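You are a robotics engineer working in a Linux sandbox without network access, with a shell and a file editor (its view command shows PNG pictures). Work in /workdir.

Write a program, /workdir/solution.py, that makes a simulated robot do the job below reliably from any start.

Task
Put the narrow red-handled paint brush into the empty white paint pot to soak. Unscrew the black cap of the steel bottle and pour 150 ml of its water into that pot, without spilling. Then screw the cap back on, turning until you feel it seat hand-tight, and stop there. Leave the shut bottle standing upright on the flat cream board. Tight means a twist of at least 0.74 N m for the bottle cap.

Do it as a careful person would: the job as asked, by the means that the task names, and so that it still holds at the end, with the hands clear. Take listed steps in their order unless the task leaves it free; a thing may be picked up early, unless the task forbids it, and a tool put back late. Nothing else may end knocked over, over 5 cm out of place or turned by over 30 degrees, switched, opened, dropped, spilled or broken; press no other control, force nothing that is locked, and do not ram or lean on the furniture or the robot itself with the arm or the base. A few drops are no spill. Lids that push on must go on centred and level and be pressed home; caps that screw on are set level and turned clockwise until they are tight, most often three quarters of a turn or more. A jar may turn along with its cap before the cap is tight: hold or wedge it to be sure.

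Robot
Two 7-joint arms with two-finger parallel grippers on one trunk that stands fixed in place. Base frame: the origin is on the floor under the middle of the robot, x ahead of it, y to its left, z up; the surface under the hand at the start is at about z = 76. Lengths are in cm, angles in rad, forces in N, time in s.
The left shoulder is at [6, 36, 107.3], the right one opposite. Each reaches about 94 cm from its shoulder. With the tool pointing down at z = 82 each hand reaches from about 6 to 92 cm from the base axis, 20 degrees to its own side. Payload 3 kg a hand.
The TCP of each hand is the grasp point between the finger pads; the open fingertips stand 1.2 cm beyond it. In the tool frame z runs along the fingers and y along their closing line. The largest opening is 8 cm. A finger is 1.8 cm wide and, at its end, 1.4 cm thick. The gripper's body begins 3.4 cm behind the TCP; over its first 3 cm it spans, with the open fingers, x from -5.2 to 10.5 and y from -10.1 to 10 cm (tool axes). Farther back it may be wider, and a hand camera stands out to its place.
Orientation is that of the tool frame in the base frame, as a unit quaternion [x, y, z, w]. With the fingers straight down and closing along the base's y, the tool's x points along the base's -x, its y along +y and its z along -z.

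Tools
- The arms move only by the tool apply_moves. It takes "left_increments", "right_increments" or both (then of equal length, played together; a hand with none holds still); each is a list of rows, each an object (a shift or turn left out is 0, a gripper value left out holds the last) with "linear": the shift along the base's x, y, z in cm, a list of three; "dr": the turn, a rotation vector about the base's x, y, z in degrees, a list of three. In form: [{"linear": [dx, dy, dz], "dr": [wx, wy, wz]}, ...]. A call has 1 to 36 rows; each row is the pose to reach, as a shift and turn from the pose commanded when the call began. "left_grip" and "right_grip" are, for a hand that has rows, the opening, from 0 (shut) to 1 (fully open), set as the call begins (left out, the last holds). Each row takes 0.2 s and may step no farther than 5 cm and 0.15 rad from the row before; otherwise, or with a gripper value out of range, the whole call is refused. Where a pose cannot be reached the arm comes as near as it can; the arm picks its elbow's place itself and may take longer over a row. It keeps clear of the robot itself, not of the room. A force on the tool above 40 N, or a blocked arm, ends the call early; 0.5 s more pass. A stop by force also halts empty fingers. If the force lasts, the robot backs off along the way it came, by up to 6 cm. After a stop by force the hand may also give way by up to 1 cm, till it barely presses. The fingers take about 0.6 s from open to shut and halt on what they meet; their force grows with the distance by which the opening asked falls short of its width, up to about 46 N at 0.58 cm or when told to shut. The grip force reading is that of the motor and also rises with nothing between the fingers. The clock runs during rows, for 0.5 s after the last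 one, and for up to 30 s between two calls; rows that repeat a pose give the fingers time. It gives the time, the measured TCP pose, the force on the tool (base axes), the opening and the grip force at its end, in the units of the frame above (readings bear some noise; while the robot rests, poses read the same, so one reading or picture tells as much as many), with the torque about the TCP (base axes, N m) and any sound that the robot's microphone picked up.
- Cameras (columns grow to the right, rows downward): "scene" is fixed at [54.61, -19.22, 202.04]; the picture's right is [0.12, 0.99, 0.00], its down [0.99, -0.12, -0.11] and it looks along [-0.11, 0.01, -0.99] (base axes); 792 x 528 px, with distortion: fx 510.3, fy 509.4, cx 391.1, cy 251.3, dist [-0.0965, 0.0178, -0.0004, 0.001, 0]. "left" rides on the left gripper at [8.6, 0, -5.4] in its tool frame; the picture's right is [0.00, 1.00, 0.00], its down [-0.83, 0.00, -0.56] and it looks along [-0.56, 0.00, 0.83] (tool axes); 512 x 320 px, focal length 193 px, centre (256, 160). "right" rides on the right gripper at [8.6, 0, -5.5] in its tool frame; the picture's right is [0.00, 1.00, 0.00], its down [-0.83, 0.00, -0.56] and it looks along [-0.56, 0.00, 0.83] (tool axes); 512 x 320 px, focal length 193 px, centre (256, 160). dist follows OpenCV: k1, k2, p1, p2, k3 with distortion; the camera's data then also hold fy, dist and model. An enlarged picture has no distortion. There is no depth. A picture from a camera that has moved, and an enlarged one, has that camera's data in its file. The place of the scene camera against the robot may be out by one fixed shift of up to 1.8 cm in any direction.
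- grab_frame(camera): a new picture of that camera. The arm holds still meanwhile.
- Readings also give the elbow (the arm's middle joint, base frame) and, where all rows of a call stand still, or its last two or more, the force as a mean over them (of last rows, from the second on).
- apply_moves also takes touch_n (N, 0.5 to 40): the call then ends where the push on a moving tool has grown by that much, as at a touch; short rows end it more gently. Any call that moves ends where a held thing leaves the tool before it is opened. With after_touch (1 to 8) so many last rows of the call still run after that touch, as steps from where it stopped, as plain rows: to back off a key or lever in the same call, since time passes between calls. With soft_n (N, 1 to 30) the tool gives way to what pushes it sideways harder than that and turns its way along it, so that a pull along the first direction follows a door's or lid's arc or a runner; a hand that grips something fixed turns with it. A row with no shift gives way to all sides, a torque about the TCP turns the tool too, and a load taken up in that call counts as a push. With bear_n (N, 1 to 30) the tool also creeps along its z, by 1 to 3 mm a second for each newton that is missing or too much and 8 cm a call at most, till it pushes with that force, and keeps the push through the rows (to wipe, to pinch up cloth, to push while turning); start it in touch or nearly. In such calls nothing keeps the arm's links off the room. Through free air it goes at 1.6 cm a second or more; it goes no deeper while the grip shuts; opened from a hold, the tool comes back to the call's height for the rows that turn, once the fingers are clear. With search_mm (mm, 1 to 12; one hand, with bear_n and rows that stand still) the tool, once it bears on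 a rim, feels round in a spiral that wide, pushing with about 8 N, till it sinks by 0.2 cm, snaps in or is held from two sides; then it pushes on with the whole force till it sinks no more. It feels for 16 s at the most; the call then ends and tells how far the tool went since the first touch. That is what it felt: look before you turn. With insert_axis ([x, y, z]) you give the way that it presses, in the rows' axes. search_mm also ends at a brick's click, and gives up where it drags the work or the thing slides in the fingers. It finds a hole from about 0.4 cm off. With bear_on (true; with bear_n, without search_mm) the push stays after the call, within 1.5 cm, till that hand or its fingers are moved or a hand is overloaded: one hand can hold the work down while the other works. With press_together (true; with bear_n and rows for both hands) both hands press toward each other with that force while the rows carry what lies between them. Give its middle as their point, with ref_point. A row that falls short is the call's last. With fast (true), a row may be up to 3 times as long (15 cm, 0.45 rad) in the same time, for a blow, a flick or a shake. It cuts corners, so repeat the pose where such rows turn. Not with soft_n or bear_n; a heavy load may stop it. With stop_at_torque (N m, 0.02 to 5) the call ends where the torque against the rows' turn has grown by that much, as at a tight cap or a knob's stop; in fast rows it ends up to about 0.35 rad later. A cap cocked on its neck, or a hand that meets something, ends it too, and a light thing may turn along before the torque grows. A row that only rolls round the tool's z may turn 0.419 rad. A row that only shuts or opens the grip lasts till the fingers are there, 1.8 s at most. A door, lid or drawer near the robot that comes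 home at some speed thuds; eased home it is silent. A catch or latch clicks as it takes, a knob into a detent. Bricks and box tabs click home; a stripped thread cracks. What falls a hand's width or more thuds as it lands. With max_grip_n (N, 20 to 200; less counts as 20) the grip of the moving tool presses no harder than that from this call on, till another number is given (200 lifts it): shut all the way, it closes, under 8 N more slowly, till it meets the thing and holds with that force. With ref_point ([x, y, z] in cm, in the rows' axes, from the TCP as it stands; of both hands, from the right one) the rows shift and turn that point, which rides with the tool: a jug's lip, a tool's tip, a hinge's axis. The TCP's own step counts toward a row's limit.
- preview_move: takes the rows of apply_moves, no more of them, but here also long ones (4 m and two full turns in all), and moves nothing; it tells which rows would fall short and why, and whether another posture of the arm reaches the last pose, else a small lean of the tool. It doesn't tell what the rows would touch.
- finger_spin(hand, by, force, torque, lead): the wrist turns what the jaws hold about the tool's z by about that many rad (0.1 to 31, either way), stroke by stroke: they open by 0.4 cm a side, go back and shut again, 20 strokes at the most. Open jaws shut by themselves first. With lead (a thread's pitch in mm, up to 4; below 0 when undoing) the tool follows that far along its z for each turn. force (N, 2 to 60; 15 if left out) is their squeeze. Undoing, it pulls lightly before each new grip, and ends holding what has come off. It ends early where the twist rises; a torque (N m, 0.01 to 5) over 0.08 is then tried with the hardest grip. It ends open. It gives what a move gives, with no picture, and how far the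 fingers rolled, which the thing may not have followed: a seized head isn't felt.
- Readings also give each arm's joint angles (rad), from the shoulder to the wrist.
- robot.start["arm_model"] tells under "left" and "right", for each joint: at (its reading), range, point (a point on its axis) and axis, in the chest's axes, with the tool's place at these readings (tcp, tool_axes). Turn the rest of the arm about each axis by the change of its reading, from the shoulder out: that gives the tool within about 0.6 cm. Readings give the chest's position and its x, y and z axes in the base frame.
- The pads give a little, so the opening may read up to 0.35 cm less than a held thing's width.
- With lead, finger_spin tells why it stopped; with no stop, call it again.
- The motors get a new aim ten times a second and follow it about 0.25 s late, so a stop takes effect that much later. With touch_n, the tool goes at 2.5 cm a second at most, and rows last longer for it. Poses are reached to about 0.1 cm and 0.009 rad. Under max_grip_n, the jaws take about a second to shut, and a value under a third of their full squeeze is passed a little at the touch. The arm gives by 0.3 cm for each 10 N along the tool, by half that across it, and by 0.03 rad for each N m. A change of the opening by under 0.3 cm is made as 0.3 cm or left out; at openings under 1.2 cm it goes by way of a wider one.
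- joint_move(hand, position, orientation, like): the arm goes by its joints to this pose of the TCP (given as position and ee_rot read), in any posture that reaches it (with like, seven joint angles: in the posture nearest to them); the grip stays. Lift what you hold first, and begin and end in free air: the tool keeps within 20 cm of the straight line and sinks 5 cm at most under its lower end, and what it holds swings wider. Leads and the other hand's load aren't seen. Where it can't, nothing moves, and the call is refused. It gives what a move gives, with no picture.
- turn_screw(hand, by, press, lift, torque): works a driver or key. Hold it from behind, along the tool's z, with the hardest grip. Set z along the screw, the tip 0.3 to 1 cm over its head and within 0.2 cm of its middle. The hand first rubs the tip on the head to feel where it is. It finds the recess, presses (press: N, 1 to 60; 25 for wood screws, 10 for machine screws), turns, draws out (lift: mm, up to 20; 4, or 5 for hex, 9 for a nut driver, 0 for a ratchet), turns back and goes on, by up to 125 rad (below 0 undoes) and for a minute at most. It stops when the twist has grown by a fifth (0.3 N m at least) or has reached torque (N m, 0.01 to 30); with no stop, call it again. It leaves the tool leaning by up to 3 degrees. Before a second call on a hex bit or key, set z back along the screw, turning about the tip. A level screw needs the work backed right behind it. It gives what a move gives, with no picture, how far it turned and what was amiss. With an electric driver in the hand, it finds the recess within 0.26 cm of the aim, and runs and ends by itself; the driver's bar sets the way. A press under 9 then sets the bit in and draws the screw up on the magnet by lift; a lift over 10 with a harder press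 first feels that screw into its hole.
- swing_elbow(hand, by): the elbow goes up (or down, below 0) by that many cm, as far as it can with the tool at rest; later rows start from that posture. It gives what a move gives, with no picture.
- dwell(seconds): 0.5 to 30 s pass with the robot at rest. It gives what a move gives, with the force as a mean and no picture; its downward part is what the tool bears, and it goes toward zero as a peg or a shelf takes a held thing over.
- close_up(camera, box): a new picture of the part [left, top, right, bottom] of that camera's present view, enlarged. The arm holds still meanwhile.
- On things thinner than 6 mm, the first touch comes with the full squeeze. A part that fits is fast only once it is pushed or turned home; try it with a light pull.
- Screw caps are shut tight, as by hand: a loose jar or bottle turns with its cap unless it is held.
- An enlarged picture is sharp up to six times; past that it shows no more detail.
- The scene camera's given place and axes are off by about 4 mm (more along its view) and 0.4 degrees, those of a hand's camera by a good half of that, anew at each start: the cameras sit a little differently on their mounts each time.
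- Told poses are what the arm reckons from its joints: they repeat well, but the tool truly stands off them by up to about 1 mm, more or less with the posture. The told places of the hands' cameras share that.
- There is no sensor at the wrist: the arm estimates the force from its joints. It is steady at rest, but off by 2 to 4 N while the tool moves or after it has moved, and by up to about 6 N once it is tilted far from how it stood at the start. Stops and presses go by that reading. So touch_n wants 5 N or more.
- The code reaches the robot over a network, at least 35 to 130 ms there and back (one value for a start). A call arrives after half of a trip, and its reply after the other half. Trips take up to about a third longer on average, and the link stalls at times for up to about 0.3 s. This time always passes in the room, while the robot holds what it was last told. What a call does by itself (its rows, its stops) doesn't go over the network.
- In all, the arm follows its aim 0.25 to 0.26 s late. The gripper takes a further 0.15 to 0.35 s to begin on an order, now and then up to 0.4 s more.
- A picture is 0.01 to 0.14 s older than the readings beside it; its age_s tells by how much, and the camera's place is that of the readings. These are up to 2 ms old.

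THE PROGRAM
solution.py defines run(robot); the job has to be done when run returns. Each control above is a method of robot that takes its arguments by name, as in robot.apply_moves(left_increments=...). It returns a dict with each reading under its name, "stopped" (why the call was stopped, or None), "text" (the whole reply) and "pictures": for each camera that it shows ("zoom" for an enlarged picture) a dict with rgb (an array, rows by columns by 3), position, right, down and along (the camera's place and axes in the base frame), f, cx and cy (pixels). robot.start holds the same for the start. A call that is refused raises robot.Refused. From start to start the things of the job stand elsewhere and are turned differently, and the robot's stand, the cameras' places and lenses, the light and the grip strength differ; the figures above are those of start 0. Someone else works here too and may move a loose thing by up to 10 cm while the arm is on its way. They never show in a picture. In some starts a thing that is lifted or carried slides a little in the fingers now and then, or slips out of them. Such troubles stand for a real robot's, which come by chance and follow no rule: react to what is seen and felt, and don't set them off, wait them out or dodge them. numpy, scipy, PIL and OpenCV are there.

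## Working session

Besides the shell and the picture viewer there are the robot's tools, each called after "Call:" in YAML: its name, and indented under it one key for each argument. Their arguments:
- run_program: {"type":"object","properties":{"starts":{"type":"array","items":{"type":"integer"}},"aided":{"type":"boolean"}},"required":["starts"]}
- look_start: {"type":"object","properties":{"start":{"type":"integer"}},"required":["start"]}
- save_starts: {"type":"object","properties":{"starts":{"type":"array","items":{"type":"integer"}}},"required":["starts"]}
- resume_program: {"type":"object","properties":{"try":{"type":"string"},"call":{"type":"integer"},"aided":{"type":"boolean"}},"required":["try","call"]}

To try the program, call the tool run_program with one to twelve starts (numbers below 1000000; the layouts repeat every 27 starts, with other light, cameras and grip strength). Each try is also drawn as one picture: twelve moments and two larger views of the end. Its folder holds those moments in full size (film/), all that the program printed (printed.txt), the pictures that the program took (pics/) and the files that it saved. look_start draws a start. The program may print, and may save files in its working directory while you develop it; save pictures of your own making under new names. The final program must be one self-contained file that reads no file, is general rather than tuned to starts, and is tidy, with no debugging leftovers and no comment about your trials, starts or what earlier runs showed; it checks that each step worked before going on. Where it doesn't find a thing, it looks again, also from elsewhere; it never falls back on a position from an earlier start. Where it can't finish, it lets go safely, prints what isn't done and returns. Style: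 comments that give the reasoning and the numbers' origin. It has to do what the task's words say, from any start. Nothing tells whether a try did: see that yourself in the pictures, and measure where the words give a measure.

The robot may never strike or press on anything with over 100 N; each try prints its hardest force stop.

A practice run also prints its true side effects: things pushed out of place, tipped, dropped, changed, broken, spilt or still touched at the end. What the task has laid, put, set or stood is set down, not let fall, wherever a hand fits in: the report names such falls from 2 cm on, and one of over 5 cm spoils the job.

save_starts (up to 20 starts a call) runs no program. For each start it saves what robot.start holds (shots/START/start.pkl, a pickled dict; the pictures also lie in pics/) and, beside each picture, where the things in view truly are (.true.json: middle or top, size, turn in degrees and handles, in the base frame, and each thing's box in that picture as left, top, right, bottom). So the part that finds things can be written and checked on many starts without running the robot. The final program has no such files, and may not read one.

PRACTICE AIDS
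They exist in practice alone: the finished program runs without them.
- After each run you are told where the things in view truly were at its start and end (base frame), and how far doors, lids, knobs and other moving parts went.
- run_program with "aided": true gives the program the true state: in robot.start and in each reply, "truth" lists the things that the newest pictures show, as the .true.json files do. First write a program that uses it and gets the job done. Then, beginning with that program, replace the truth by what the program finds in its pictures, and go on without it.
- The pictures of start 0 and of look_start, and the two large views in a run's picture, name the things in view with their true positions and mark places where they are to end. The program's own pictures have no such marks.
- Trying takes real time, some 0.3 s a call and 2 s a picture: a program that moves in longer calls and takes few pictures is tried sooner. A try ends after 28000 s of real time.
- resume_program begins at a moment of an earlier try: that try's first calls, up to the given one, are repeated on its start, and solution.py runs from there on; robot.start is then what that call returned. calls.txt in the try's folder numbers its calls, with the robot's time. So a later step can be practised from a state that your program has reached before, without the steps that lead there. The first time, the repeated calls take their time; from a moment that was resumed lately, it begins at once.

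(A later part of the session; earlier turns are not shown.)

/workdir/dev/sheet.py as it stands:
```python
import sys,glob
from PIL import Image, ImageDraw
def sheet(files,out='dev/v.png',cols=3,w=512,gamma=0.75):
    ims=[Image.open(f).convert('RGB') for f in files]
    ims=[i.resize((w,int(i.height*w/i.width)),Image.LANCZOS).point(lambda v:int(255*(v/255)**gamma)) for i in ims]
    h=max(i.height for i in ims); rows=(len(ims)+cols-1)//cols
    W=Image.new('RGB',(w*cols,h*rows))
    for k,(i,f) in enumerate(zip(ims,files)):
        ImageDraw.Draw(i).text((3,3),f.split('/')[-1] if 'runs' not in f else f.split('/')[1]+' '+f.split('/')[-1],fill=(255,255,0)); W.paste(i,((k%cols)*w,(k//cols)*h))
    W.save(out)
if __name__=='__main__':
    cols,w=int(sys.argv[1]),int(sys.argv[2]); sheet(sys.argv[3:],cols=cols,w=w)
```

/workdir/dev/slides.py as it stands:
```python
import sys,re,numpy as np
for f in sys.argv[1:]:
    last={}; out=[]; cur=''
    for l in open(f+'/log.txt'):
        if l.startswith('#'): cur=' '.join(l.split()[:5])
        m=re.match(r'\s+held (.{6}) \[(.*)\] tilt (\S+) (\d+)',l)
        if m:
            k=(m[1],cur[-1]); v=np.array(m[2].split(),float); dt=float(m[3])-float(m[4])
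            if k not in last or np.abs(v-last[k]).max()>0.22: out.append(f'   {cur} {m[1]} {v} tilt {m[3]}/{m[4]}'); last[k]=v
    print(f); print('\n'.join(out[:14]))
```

Call:
run_program:
  starts: [2,3,4,7,8,9,10,11,12,13,14,15]
  aided: true

```text
start 2: the program ran to its end; ended at 187 s after 115 calls; force stops 0; side effects: flask is still touched; flask/cap is still touched; picture: runs/024_start2/film.png
truly, at the start (base frame, cm): narrow paint brush middle [46.7, 30.7, 76.7], turned -146.0 degrees; paint pot middle [47.4, 7.8, 82.0], turned 4.0 degrees; steel bottle middle [25.3, -7.7, 87.9], turned 32.0 degrees; sample board middle [50.0, -30.4, 76.6], turned 110.0 degrees; tin lid middle [54.0, 48.0, 88.8], turned -75.0 degrees; bottle cap middle [25.8, -7.4, 100.5], turned 32.0 degrees; wide paint brush middle [77.5, 24.6, 76.7], turned -86.0 degrees; navy paint tin middle [54.0, 48.0, 82.2], turned -75.0 degrees; lid middle [71.0, 49.0, 84.8], turned -80.0 degrees
truly, at the end (base frame, cm): narrow paint brush middle [48.6, 9.7, 84.6], turned -121.0 degrees; paint pot middle [47.4, 7.8, 82.0], turned 4.0 degrees; steel bottle middle [28.6, 8.1, 90.5], turned 13.0 degrees; sample board middle [50.0, -30.4, 76.6], turned 110.0 degrees; bottle cap middle [58.4, 15.4, 100.0], turned 144.0 degrees; wide paint brush middle [77.5, 24.6, 76.7], turned -86.0 degrees; tin lid middle [54.0, 48.0, 88.8], turned -75.0 degrees; navy paint tin middle [54.0, 48.0, 82.2], turned -75.0 degrees; lid middle [71.0, 49.0, 84.8], turned -80.0 degrees; wall filler tub middle [71.0, 49.0, 80.5], turned -80.0 degrees; pole grip middle [92.5, 25.0, 77.9], slid to -0.0 (shut 0.0, open 36.0)
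truly, parts that move: pole grip slides from 0 (shut) to 360 (open) mm: -0 at the start, -0 to -0 on the way, -0 at the end; pole locking collar turns from 0 (shut) to 90 (open) degrees: 0 at the start, 0 to 0 on the way, 0 at the end
EXC AttributeError("Can't get local object 'run.<locals>.<lambda>'")

start 3: the program ran to its end; ended at 156 s after 82 calls; force stops 0; side effects: flask is still touched; flask/cap is still touched; picture: runs/024_start3/film.png
truly, at the start (base frame, cm): narrow paint brush middle [34.6, 36.4, 76.7], turned -7.0 degrees; paint pot middle [54.4, 12.6, 82.0], turned -113.0 degrees; steel bottle middle [35.3, -13.9, 87.9], turned 32.0 degrees; sample board middle [32.4, -34.1, 76.6], turned -69.0 degrees; bottle cap middle [35.8, -13.6, 100.5], turned 32.0 degrees; tin lid middle [54.0, 53.0, 88.8], turned -75.0 degrees; wide paint brush middle [77.9, 29.6, 76.7], turned -86.0 degrees; carrier bag middle [82.7, -23.2, 77.1]
truly, at the end (base frame, cm): narrow paint brush middle [56.2, 13.9, 84.6], turned -147.0 degrees; paint pot middle [54.4, 12.6, 82.0], turned -113.0 degrees; steel bottle middle [72.1, 5.9, 87.9], turned 19.0 degrees; sample board middle [32.4, -34.1, 76.6], turned -69.0 degrees; bottle cap middle [59.8, 24.6, 100.1], turned -49.0 degrees; wide paint brush middle [77.9, 29.6, 76.7], turned -86.0 degrees; tin lid middle [54.0, 53.0, 88.8], turned -75.0 degrees; carrier bag middle [82.7, -23.2, 77.1]; pole grip middle [92.5, 30.0, 77.9], slid to -0.0 (shut 0.0, open 36.0); navy paint tin middle [54.0, 53.0, 82.2], turned -75.0 degrees; lid middle [71.0, 54.0, 84.8], turned -80.0 degrees; wall filler tub middle [71.0, 54.0, 80.5], turned -80.0 degrees; masking tape middle [100.0, 37.0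, 77.2], turned -90.0 degrees
truly, parts that move: pole grip slides from 0 (shut) to 360 (open) mm: -0 at the start, -0 to -0 on the way, -0 at the end
GIVEUP the bottle does not get to the pot

start 4: the program ran to its end; ended at 22 s after 15 calls; force stops 0; side effects: sash brush is still touched; picture: runs/024_start4/film.png
truly, at the start (base frame, cm): narrow paint brush middle [82.2, -1.6, 76.7], turned 161.0 degrees; paint pot middle [87.4, -25.3, 82.0], turned 18.0 degrees; steel bottle middle [69.2, -30.5, 87.9], turned 38.0 degrees; sample board middle [79.2, -62.8, 76.6], turned -35.0 degrees; bottle cap middle [69.7, -30.1, 100.5], turned 38.0 degrees
truly, at the end (base frame, cm): narrow paint brush middle [82.1, -1.7, 87.6], turned 162.0 degrees; paint pot middle [87.4, -25.3, 82.0], turned 18.0 degrees; steel bottle middle [69.2, -30.5, 87.9], turned 38.0 degrees; sample board middle [79.2, -62.8, 76.6], turned -35.0 degrees; bottle cap middle [69.7, -30.1, 100.5], turned 38.0 degrees; tin lid middle [94.0, 33.0, 88.8], turned -75.0 degrees; navy paint tin middle [94.0, 33.0, 82.2], turned -75.0 degrees; wide paint brush middle [120.9, 2.3, 76.7], turned -86.0 degrees
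GIVEUP no place for the brush can be reached

start 7: the program ran to its end; ended at 148 s after 86 calls; force stops 0; side effects: flask is still touched; flask/cap is still touched; picture: runs/024_start7/film.png
truly, at the start (base frame, cm): narrow paint brush middle [28.1, 24.8, 76.7], turned -100.0 degrees; paint pot middle [42.4, 17.9, 82.0], turned -87.0 degrees; steel bottle middle [27.5, -2.6, 87.9], turned -102.0 degrees; sample board middle [41.4, -40.2, 76.6], turned -51.0 degrees; tin lid middle [59.0, 48.0, 88.8], turned -75.0 degrees; lid middle [76.0, 49.0, 84.8], turned -80.0 degrees; wide paint brush middle [76.5, 24.6, 76.7], turned -86.0 degrees; navy paint tin middle [59.0, 48.0, 82.2], turned -75.0 degrees; wall filler tub middle [76.0, 49.0, 80.5], turned -80.0 degrees; bottle cap middle [27.4, -3.2, 100.5], turned -102.0 degrees
truly, at the end (base frame, cm): narrow paint brush middle [44.2, 19.1, 84.6], turned -152.0 degrees; paint pot middle [42.3, 17.9, 82.0], turned -87.0 degrees; steel bottle middle [60.0, 11.4, 87.9], turned -136.0 degrees; sample board middle [41.4, -40.2, 76.6], turned -51.0 degrees; bottle cap middle [46.7, 30.8, 99.7], turned 161.0 degrees; tin lid middle [59.0, 48.0, 88.8], turned -75.0 degrees; wide paint brush middle [76.5, 24.6, 76.7], turned -86.0 degrees; navy paint tin middle [59.0, 48.0, 82.2], turned -75.0 degrees; lid middle [76.0, 49.0, 84.8], turned -80.0 degrees; wall filler tub middle [76.0, 49.0, 80.5], turned -80.0 degrees; pole grip middle [97.5, 25.0, 77.9], slid to -0.0 (shut 0.0, open 36.0)
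truly, parts that move: pole grip slides from 0 (shut) to 360 (open) mm: -0 at the start, -0 to -0 on the way, -0 at the end
GIVEUP the bottle does not get to the pot

start 8: the program ran to its end; ended at 148 s after 88 calls; force stops 0; side effects: flask is still touched; flask/cap is still touched; picture: runs/024_start8/film.png
truly, at the start (base frame, cm): narrow paint brush middle [29.9, 4.9, 76.7], turned 76.0 degrees; paint pot middle [63.4, 23.0, 82.0], turned -81.0 degrees; steel bottle middle [42.1, 17.8, 87.9], turned -124.0 degrees; sample board middle [38.5, -30.1, 76.6], turned -152.0 degrees; bottle cap middle [41.7, 17.3, 100.5], turned -124.0 degrees; tin lid middle [54.0, 58.0, 88.8], turned -75.0 degrees; navy paint tin middle [54.0, 58.0, 82.2], turned -75.0 degrees
truly, at the end (base frame, cm): narrow paint brush middle [65.4, 24.0, 84.6], turned -148.0 degrees; paint pot middle [63.4, 23.0, 82.0], turned -81.0 degrees; steel bottle middle [66.1, 4.3, 90.6], turned -131.0 degrees; sample board middle [38.5, -30.1, 76.6], turned -152.0 degrees; bottle cap middle [54.3, 33.5, 99.5], turned 67.0 degrees; tin lid middle [54.0, 58.0, 88.8], turned -75.0 degrees; wide paint brush middle [80.9, 27.9, 76.7], turned -86.0 degrees; carrier bag middle [82.7, -18.2, 77.1]; navy paint tin middle [54.0, 58.0, 82.2], turned -75.0 degrees; lid middle [71.0, 59.0, 84.8], turned -80.0 degrees; wall filler tub middle [71.0, 59.0, 80.5], turned -80.0 degrees; pole grip middle [92.5, 35.0, 77.9], slid to -0.0 (shut 0.0, open 36.0)
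truly, parts that move: pole grip slides from 0 (shut) to 360 (open) mm: -0 at the start, -0 to -0 on the way, -0 at the end; pole locking collar turns from 0 (shut) to 90 (open) degrees: 0 at the start, 0 to 0 on the way, 0 at the end
EXC AttributeError("Can't get local object 'run.<locals>.<lambda>'")

start 9: the program ran to its end; ended at 156 s after 90 calls; force stops 0; side effects: flask is still touched; flask/cap is still touched; picture: runs/024_start9/film.png
truly, at the start (base frame, cm): narrow paint brush middle [27.9, -0.6, 76.7], turned -2.0 degrees; paint pot middle [45.5, 27.9, 82.0], turned -75.0 degrees; steel bottle middle [58.9, -11.3, 87.9], turned -11.0 degrees; sample board middle [45.2, -43.7, 76.6], turned -87.0 degrees; bottle cap middle [59.5, -11.4, 100.5], turned -11.0 degrees
truly, at the end (base frame, cm): narrow paint brush middle [46.6, 29.8, 84.6], turned -118.0 degrees; paint pot middle [45.5, 27.9, 82.0], turned -75.0 degrees; steel bottle middle [26.7, 27.2, 90.6], turned 61.0 degrees; sample board middle [45.2, -43.7, 76.6], turned -87.0 degrees; bottle cap middle [54.6, 13.4, 106.8], turned 12.0 degrees; tin lid middle [54.0, 58.0, 88.8], turned -75.0 degrees; navy paint tin middle [54.0, 58.0, 82.2], turned -75.0 degrees; wide paint brush middle [80.9, 27.3, 76.7], turned -86.0 degrees
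EXC AttributeError("Can't get local object 'run.<locals>.<lambda>'")

start 10: the program ran to its end; ended at 151 s after 87 calls; force stops 0; side effects: flask is still touched; flask/cap is still touched; picture: runs/024_start10/film.png
truly, at the start (base frame, cm): narrow paint brush middle [37.1, 29.6, 76.7], turned -33.0 degrees; paint pot middle [67.2, 19.7, 82.0], turned -1.0 degrees; steel bottle middle [41.7, -8.0, 87.9], turned 83.0 degrees; sample board middle [50.8, -34.6, 76.6], turned -81.0 degrees; bottle cap middle [41.8, -7.4, 100.5], turned 83.0 degrees; tin lid middle [54.0, 48.0, 88.8], turned -75.0 degrees; lid middle [71.0, 49.0, 84.8], turned -80.0 degrees; navy paint tin middle [54.0, 48.0, 82.2], turned -75.0 degrees
truly, at the end (base frame, cm): narrow paint brush middle [69.0, 21.1, 84.7], turned -151.0 degrees; paint pot middle [67.2, 19.7, 82.0], turned -1.0 degrees; steel bottle middle [49.3, 26.5, 90.6], turned 53.0 degrees; sample board middle [50.8, -34.6, 76.6], turned -81.0 degrees; bottle cap middle [72.3, 32.3, 99.7], turned -15.0 degrees; lid middle [71.0, 49.0, 84.8], turned -80.0 degrees; tin lid middle [54.0, 48.0, 88.8], turned -75.0 degrees; navy paint tin middle [54.0, 48.0, 82.2], turned -75.0 degrees; wall filler tub middle [71.0, 49.0, 80.5], turned -80.0 degrees; wide paint brush middle [80.9, 19.6, 76.7], turned -86.0 degrees; pole grip middle [92.5, 25.0, 77.9], slid to -0.0 (shut 0.0, open 36.0); extension pole middle [92.5, 40.0, 78.1], turned 0.0 degrees; pole locking collar middle [92.5, 49.8, 78.2], turned to 0.0 degrees (shut 0.0, open 90.0); masking tape middle [100.0, 32.0, 77.2], turned -90.0 degrees; stirring stick middle [101.5, 55.0, 76.3], turned -88.0 degrees
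truly, parts that move: pole grip slides from 0 (shut) to 360 (open) mm: -0 at the start, -0 to -0 on the way, -0 at the end; pole locking collar turns from 0 (shut) to 90 (open) degrees: 0 at the start, 0 to 0 on the way, 0 at the end
EXC AttributeError("Can't get local object 'run.<locals>.<lambda>'")

start 11: the program ran to its end; ended at 147 s after 90 calls; force stops 0; side effects: flask is still touched; flask/cap is still touched; picture: runs/024_start11/film.png
truly, at the start (base frame, cm): narrow paint brush middle [38.7, 28.5, 76.7], turned -69.0 degrees; paint pot middle [51.0, 5.9, 82.0], turned -1.0 degrees; steel bottle middle [54.1, -10.1, 87.9], turned 69.0 degrees; sample board middle [45.3, -44.6, 76.6], turned 152.0 degrees; bottle cap middle [54.3, -9.5, 100.5], turned 69.0 degrees
truly, at the end (base frame, cm): narrow paint brush middle [52.1, 7.8, 84.6], turned -120.0 degrees; paint pot middle [51.0, 5.9, 82.0], turned -1.0 degrees; steel bottle middle [69.2, -0.5, 90.6], turned 70.0 degrees; sample board middle [45.3, -44.6, 76.6], turned 152.0 degrees; bottle cap middle [61.1, 23.3, 104.5], turned -123.0 degrees; wide paint brush middle [73.7, 24.6, 76.7], turned -86.0 degrees; tin lid middle [59.0, 48.0, 88.8], turned -75.0 degrees; carrier bag middle [87.7, -28.2, 77.1]; navy paint tin middle [59.0, 48.0, 82.2], turned -75.0 degrees; lid middle [76.0, 49.0, 84.8], turned -80.0 degrees; wall filler tub middle [76.0, 49.0, 80.5], turned -80.0 degrees; pole grip middle [97.5, 25.0, 77.9], slid to -0.0 (shut 0.0, open 36.0)
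truly, parts that move: pole grip slides from 0 (shut) to 360 (open) mm: -0 at the start, -0 to -0 on the way, -0 at the end
EXC AttributeError("Can't get local object 'run.<locals>.<lambda>'")

start 12: the program ran to its end; ended at 155 s after 99 calls; force stops 0; side effects: flask is still touched; flask/cap is still touched; picture: runs/024_start12/film.png
truly, at the start (base frame, cm): narrow paint brush middle [36.0, 20.9, 76.7], turned 49.0 degrees; paint pot middle [53.4, 31.6, 82.0], turned -94.0 degrees; steel bottle middle [29.3, 1.0, 87.9], turned 55.0 degrees; sample board middle [51.1, -38.6, 76.6], turned -144.0 degrees; tin lid middle [54.0, 48.0, 88.8], turned -75.0 degrees; bottle cap middle [29.7, 1.5, 100.5], turned 55.0 degrees; navy paint tin middle [54.0, 48.0, 82.2], turned -75.0 degrees
truly, at the end (base frame, cm): narrow paint brush middle [54.5, 33.6, 84.6], turned -119.0 degrees; paint pot middle [53.4, 31.6, 82.0], turned -94.0 degrees; steel bottle middle [34.5, 31.7, 90.6], turned -13.0 degrees; sample board middle [51.1, -38.6, 76.6], turned -144.0 degrees; bottle cap middle [64.2, 39.2, 99.9], turned 148.0 degrees; tin lid middle [54.0, 48.0, 88.8], turned -75.0 degrees; lid middle [71.0, 49.0, 84.8], turned -80.0 degrees; navy paint tin middle [54.0, 48.0, 82.2], turned -75.0 degrees; wall filler tub middle [71.0, 49.0, 80.5], turned -80.0 degrees; wide paint brush middle [80.9, 28.6, 76.7], turned -86.0 degrees; extension pole middle [92.5, 40.0, 78.1], turned 0.0 degrees; pole locking collar middle [92.5, 49.8, 78.2], turned to 0.0 degrees (shut 0.0, open 90.0); pole grip middle [92.5, 25.0, 77.9], slid to -0.0 (shut 0.0, open 36.0); paint tray middle [61.5, 75.0, 79.2], turned -90.0 degrees
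truly, parts that move: pole locking collar turns from 0 (shut) to 90 (open) degrees: 0 at the start, 0 to 0 on the way, 0 at the end; pole grip slides from 0 (shut) to 360 (open) mm: -0 at the start, -0 to -0 on the way, -0 at the end
EXC AttributeError("Can't get local object 'run.<locals>.<lambda>'")

start 13: the program ran to its end; ended at 199 s after 119 calls; force stops 0; side effects: flask is still touched; flask/cap is still touched; picture: runs/024_start13/film.png
truly, at the start (base frame, cm): narrow paint brush middle [28.2, 23.5, 76.7], turned -115.0 degrees; paint pot middle [44.6, 22.1, 82.0], turned 167.0 degrees; steel bottle middle [57.1, 6.0, 87.9], turned 162.0 degrees; sample board middle [43.1, -35.1, 76.6], turned -40.0 degrees; bottle cap middle [56.5, 6.2, 100.5], turned 162.0 degrees; tin lid middle [54.0, 53.0, 88.8], turned -75.0 degrees; navy paint tin middle [54.0, 53.0, 82.2], turned -75.0 degrees; lid middle [71.0, 54.0, 84.8], turned -80.0 degrees; wall filler tub middle [71.0, 54.0, 80.5], turned -80.0 degrees
truly, at the end (base frame, cm): narrow paint brush middle [45.6, 24.0, 84.6], turned -120.0 degrees; paint pot middle [44.6, 22.1, 82.0], turned 168.0 degrees; steel bottle middle [62.6, 15.7, 90.6], turned 151.0 degrees; sample board middle [43.1, -35.1, 76.6], turned -40.0 degrees; bottle cap middle [44.7, 36.0, 99.5], turned 154.0 degrees; wide paint brush middle [77.0, 29.6, 76.7], turned -86.0 degrees; tin lid middle [54.0, 53.0, 88.8], turned -75.0 degrees; navy paint tin middle [54.0, 53.0, 82.2], turned -75.0 degrees; lid middle [71.0, 54.0, 84.8], turned -80.0 degrees; pole grip middle [92.5, 30.0, 77.9], slid to -0.0 (shut 0.0, open 36.0); carrier bag middle [82.7, -23.2, 77.1]; extension pole middle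 [92.5, 45.0, 78.1], turned 0.0 degrees; masking tape middle [100.0, 37.0, 77.2], turned -90.0 degrees
truly, parts that move: pole grip slides from 0 (shut) to 360 (open) mm: -0 at the start, -0 to -0 on the way, -0 at the end
EXC AttributeError("Can't get local object 'run.<locals>.<lambda>'")

start 14: the program ran to its end; ended at 164 s after 92 calls; force stops 0; side effects: flask is still touched; flask/cap is still touched; picture: runs/024_start14/film.png
truly, at the start (base frame, cm): narrow paint brush middle [28.1, -3.2, 76.7], turned -113.0 degrees; paint pot middle [39.6, 27.7, 82.0], turned 105.0 degrees; steel bottle middle [56.1, -6.8, 87.9], turned 63.0 degrees; sample board middle [52.1, -37.3, 76.6], turned -168.0 degrees; bottle cap middle [56.4, -6.2, 100.5], turned 63.0 degrees; tin lid middle [54.0, 48.0, 88.8], turned -75.0 degrees
truly, at the end (base frame, cm): narrow paint brush middle [39.8, 29.9, 84.6], turned -88.0 degrees; paint pot middle [39.6, 27.7, 82.0], turned 105.0 degrees; steel bottle middle [57.6, 21.4, 90.6], turned 57.0 degrees; sample board middle [52.1, -37.3, 76.6], turned -168.0 degrees; bottle cap middle [48.3, 42.0, 107.1], turned 168.0 degrees; wide paint brush middle [70.8, 24.6, 76.7], turned -86.0 degrees; tin lid middle [54.0, 48.0, 88.8], turned -75.0 degrees; navy paint tin middle [54.0, 48.0, 82.2], turned -75.0 degrees; lid middle [71.0, 49.0, 84.8], turned -80.0 degrees; wall filler tub middle [71.0, 49.0, 80.5], turned -80.0 degrees; pole grip middle [92.5, 25.0, 77.9], slid to -0.0 (shut 0.0, open 36.0); paint tray middle [61.5, 75.0, 79.2], turned -90.0 degrees; masking tape middle [100.0, 32.0, 77.2], turned -90.0 degrees
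truly, parts that move: pole grip slides from 0 (shut) to 360 (open) mm: -0 at the start, -0 to -0 on the way, -0 at the end
EXC AttributeError("Can't get local object 'run.<locals>.<lambda>'")

start 15: the program ran to its end; ended at 142 s after 87 calls; force stops 0; side effects: flask is still touched; flask/cap is still touched; picture: runs/024_start15/film.png
truly, at the start (base frame, cm): narrow paint brush middle [42.7, 23.6, 76.7], turned -152.0 degrees; paint pot middle [56.8, 7.0, 82.0], turned 162.0 degrees; steel bottle middle [22.8, -3.6, 87.9], turned 56.0 degrees; sample board middle [45.9, -21.2, 76.6], turned -97.0 degrees; tin lid middle [54.0, 48.0, 88.8], turned -75.0 degrees; bottle cap middle [23.2, -3.1, 100.5], turned 56.0 degrees
truly, at the end (base frame, cm): narrow paint brush middle [59.1, 7.8, 84.7], turned -151.0 degrees; paint pot middle [56.9, 7.0, 82.0], turned 162.0 degrees; steel bottle middle [39.3, 13.8, 90.4], turned 19.0 degrees; sample board middle [45.9, -21.2, 76.6], turned -97.0 degrees; bottle cap middle [66.3, 16.3, 99.9], turned -49.0 degrees; wide paint brush middle [72.3, 24.6, 76.7], turned -86.0 degrees; tin lid middle [54.0, 48.0, 88.8], turned -75.0 degrees; pole grip middle [92.5, 25.0, 77.9], slid to -0.0 (shut 0.0, open 36.0); lid middle [71.0, 49.0, 84.8], turned -80.0 degrees; navy paint tin middle [54.0, 48.0, 82.2], turned -75.0 degrees; wall filler tub middle [71.0, 49.0, 80.5], turned -80.0 degrees; masking tape middle [100.0, 32.0, 77.2], turned -90.0 degrees
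truly, parts that move: pole grip slides from 0 (shut) to 360 (open) mm: -0 at the start, -0 to -0 on the way, -0 at the end
EXC AttributeError("Can't get local object 'run.<locals>.<lambda>'")
```

```bash
cd /workdir; cat > dev/tl.sh <<'E'
#!/bin/bash
# tl.sh run from-pattern n : compact log
awk -v p="$2" '$0~p{f=1} f' runs/$1/log.txt | grep -v ' pic \|^    held' | sed -e 's/ q \[[^]]*\]//' -e 's/ M \[[^]]*\]//' -e 's/ R[0-9]* / /' | cut -c1-${4:-170} | head -${3:-30}
E
chmod +x dev/tl.sh; for s in 3 7; do tail -7 runs/024_start$s/log.txt | sed -e 's/ q \[[^]]*\]//' | cut -c1-420; done; python3 dev/slides.py runs/024* | cut -c1-90 | awk '/^runs/{print; n=0; next} {k=$6 $7; if(seen[FILENAME NR-n k]++||1) print}' | grep -v "xxx" | wc -l; grep -H "MOVED\|REFUSED\|heard" runs/024*/log.txt | sed -e 's/ q \[[^]]*\]//' | cut -c1-260
```

```text
#80 joint t151.1 R396 l [59.25, 24.62, 99.14] F [0.7, 0.2, 0.2] M [-0.17, 0.17, 0.27] w 4.94 
    held le cap [ 0.84  0.04 -0.8 ] tilt 38 38
#81 pic left R398
  find pot 1 [54.63 12.83  0.  ] 0.85 err [0.23 0.23] 
#82 apply t156.2 R416 r [72.02, 5.64, 89.03] F [-8.4, -6.2, 25.9] M [-0.44, 0.18, -0.05] w 6.42 
    held bottle [-1.13 -0.01  0.27] tilt 0 0
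GIVEUP the bottle does not get to the pot
#84 joint t143.6 R368 l [47.27, 30.35, 99.2] F [-2.1, -1.9, -0.7] M [0.36, 0.05, 0.15] w 4.98 
    held le cap [-0.49  0.37 -0.63] tilt 38 38
#85 pic left R370
  find pot 1 [42.47 17.9   0.  ] 0.64 err [ 0.17 -0.  ] 
#86 apply t148.1 R386 r [59.97, 11.29, 89.0] F [-9.8, -6.9, 25.3] M [-0.09, -0.16, -0.11] w 6.41 
    held bottle [-1.1  -0.01  0.11] tilt 0 0
GIVEUP the bottle does not get to the pot
49
runs/024_start11/log.txt:REFUSED joint_move left it found no way there; nothing moved
```

```bash
cd /workdir; python3 dev/slides.py runs/024* | awk '/^runs/{r=$0; delete seen; next} {k=$5 $6; if(seen[k]++) print r, $0}' | cut -c10-110; ls runs/024_start3/film; python3 dev/sheet.py 3 530 $(ls runs/024_start3/film/* | tail -3) $(ls runs/024_start7/film/* | tail -3); for s in 3 7; do grep "^#\(78\|79\|80\|82\|86\|7[0-7]\) " runs/024_start$s/log.txt | grep " r \[" | cut -c1-200; grep plan_hold runs/024_start$s/log.txt | cut -c1-100; done
```

```text
start2    #44 apply t66.2 R154 l  brush [-8.86  0.    0.84] tilt 0/0
start7    #20 joint t33.4 R69 r  brush [-8.44  0.    1.51] tilt 37/33
00_0s.png
01_5s.png
02_17s.png
03_34s.png
04_49s.png
05_62s.png
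06_80s.png
07_92s.png
08_104s.png
09_125s.png
10_141s.png
11_156s.png
#82 apply t156.2 R416 r [72.02, 5.64, 89.03] F [-8.4, -6.2, 25.9] M [-0.44, 0.18, -0.05] w 6.42 q [0.15, 0.9, 0.33, 1.58, 2.05, 0.98, 0.44] 
  <plan_hold 6.5s (right, (1.7453292519943295), ([-0.31, 0.39, -0.02, 2.54, 1.08, 1.68, 0.18]))
#86 apply t148.1 R386 r [59.97, 11.29, 89.0] F [-9.8, -6.9, 25.3] M [-0.09, -0.16, -0.11] w 6.41 q [0.35, 0.71, 0.25, 1.91, 2.35, 1.07, 0.24] 
  <plan_hold 5.0s (right, (2.0943951023931953), ([ 0.12, 0.41, -0.03, 2.5 , 1.15, 1.68, 0.21]))
```

View /workdir/dev/v.png

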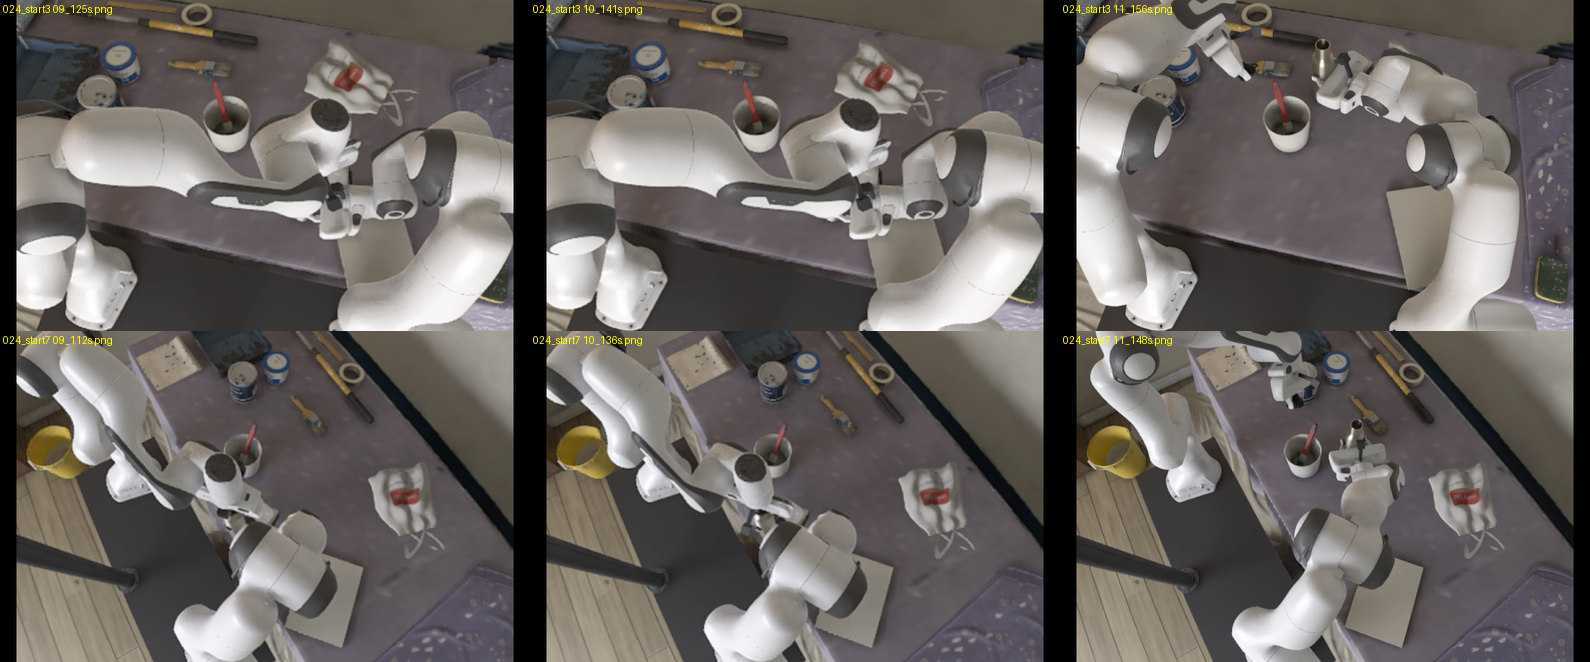

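```bash
cd /workdir; ls; ls src dev runs | head -120; wc -l src/*.py
```

```text
dev
pics
runs
shots
solution.py
src
start0
dev:
build.sh
c1.py
c2.py
c3.py
c4.py
e1.py
e2.py
e3.py
e4.py
e5.py
e6.py
g1.py
g2.py
g3.py
g4.py
g5.py
lib0.py
log.py
lst.py
o1.py
off.py
plot.py
pu.py
quiet.py
sheet.py
sheet0.png
sheet1.png
sheet2.png
sheet3.png
sheet4.png
sheet5.png
sheet6.png
slides.py
src_ctx4a
t1.py
t2.py
t3.py
t4.py
tl.sh
v.png
v8.png
v9.png

runs:
003_start5
004_start5
005_start5
006_start5
007_start5
008_start5
009_start5
010_start0
010_start15
010_start4
010_start5
011_start0
011_start4
012_start0
012_start1
012_start10
012_start11
012_start2
012_start3
012_start4
012_start5
012_start6
012_start7
012_start8
012_start9
013_start12
013_start13
013_start14
013_start15
013_start16
013_start17
013_start18
013_start19
013_start20
013_start21
013_start22
013_start23
014_start24
014_start25
014_start26
014_start31
015_start2
015_start5
016_start2
016_start5
017_start0
017_start5
018_start5
019_start5
020_start0
020_start1
020_start5
020_start6
021_start0
021_start1
021_start5
021_start6
022_start0
022_start1
022_start5
022_start6
023_start0
023_start1
023_start5
023_start6
024_start10
024_start11
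024_start12
024_start13
024_start14
024_start15
024_start2
024_start3
024_start4
024_start7
  139 src/10_base.py
   86 src/20_arm.py
  145 src/30_view.py
  335 src/40_find.py
  165 src/50_hand.py
  166 src/60_plan.py
  115 src/70_job.py
  164 src/72_brush.py
   92 src/74_moves.py
   79 src/76_gauge.py
  249 src/78_bottle.py
  167 src/80_cap.py
   74 src/82_pour.py
   19 src/90_run.py
 1995 total
```

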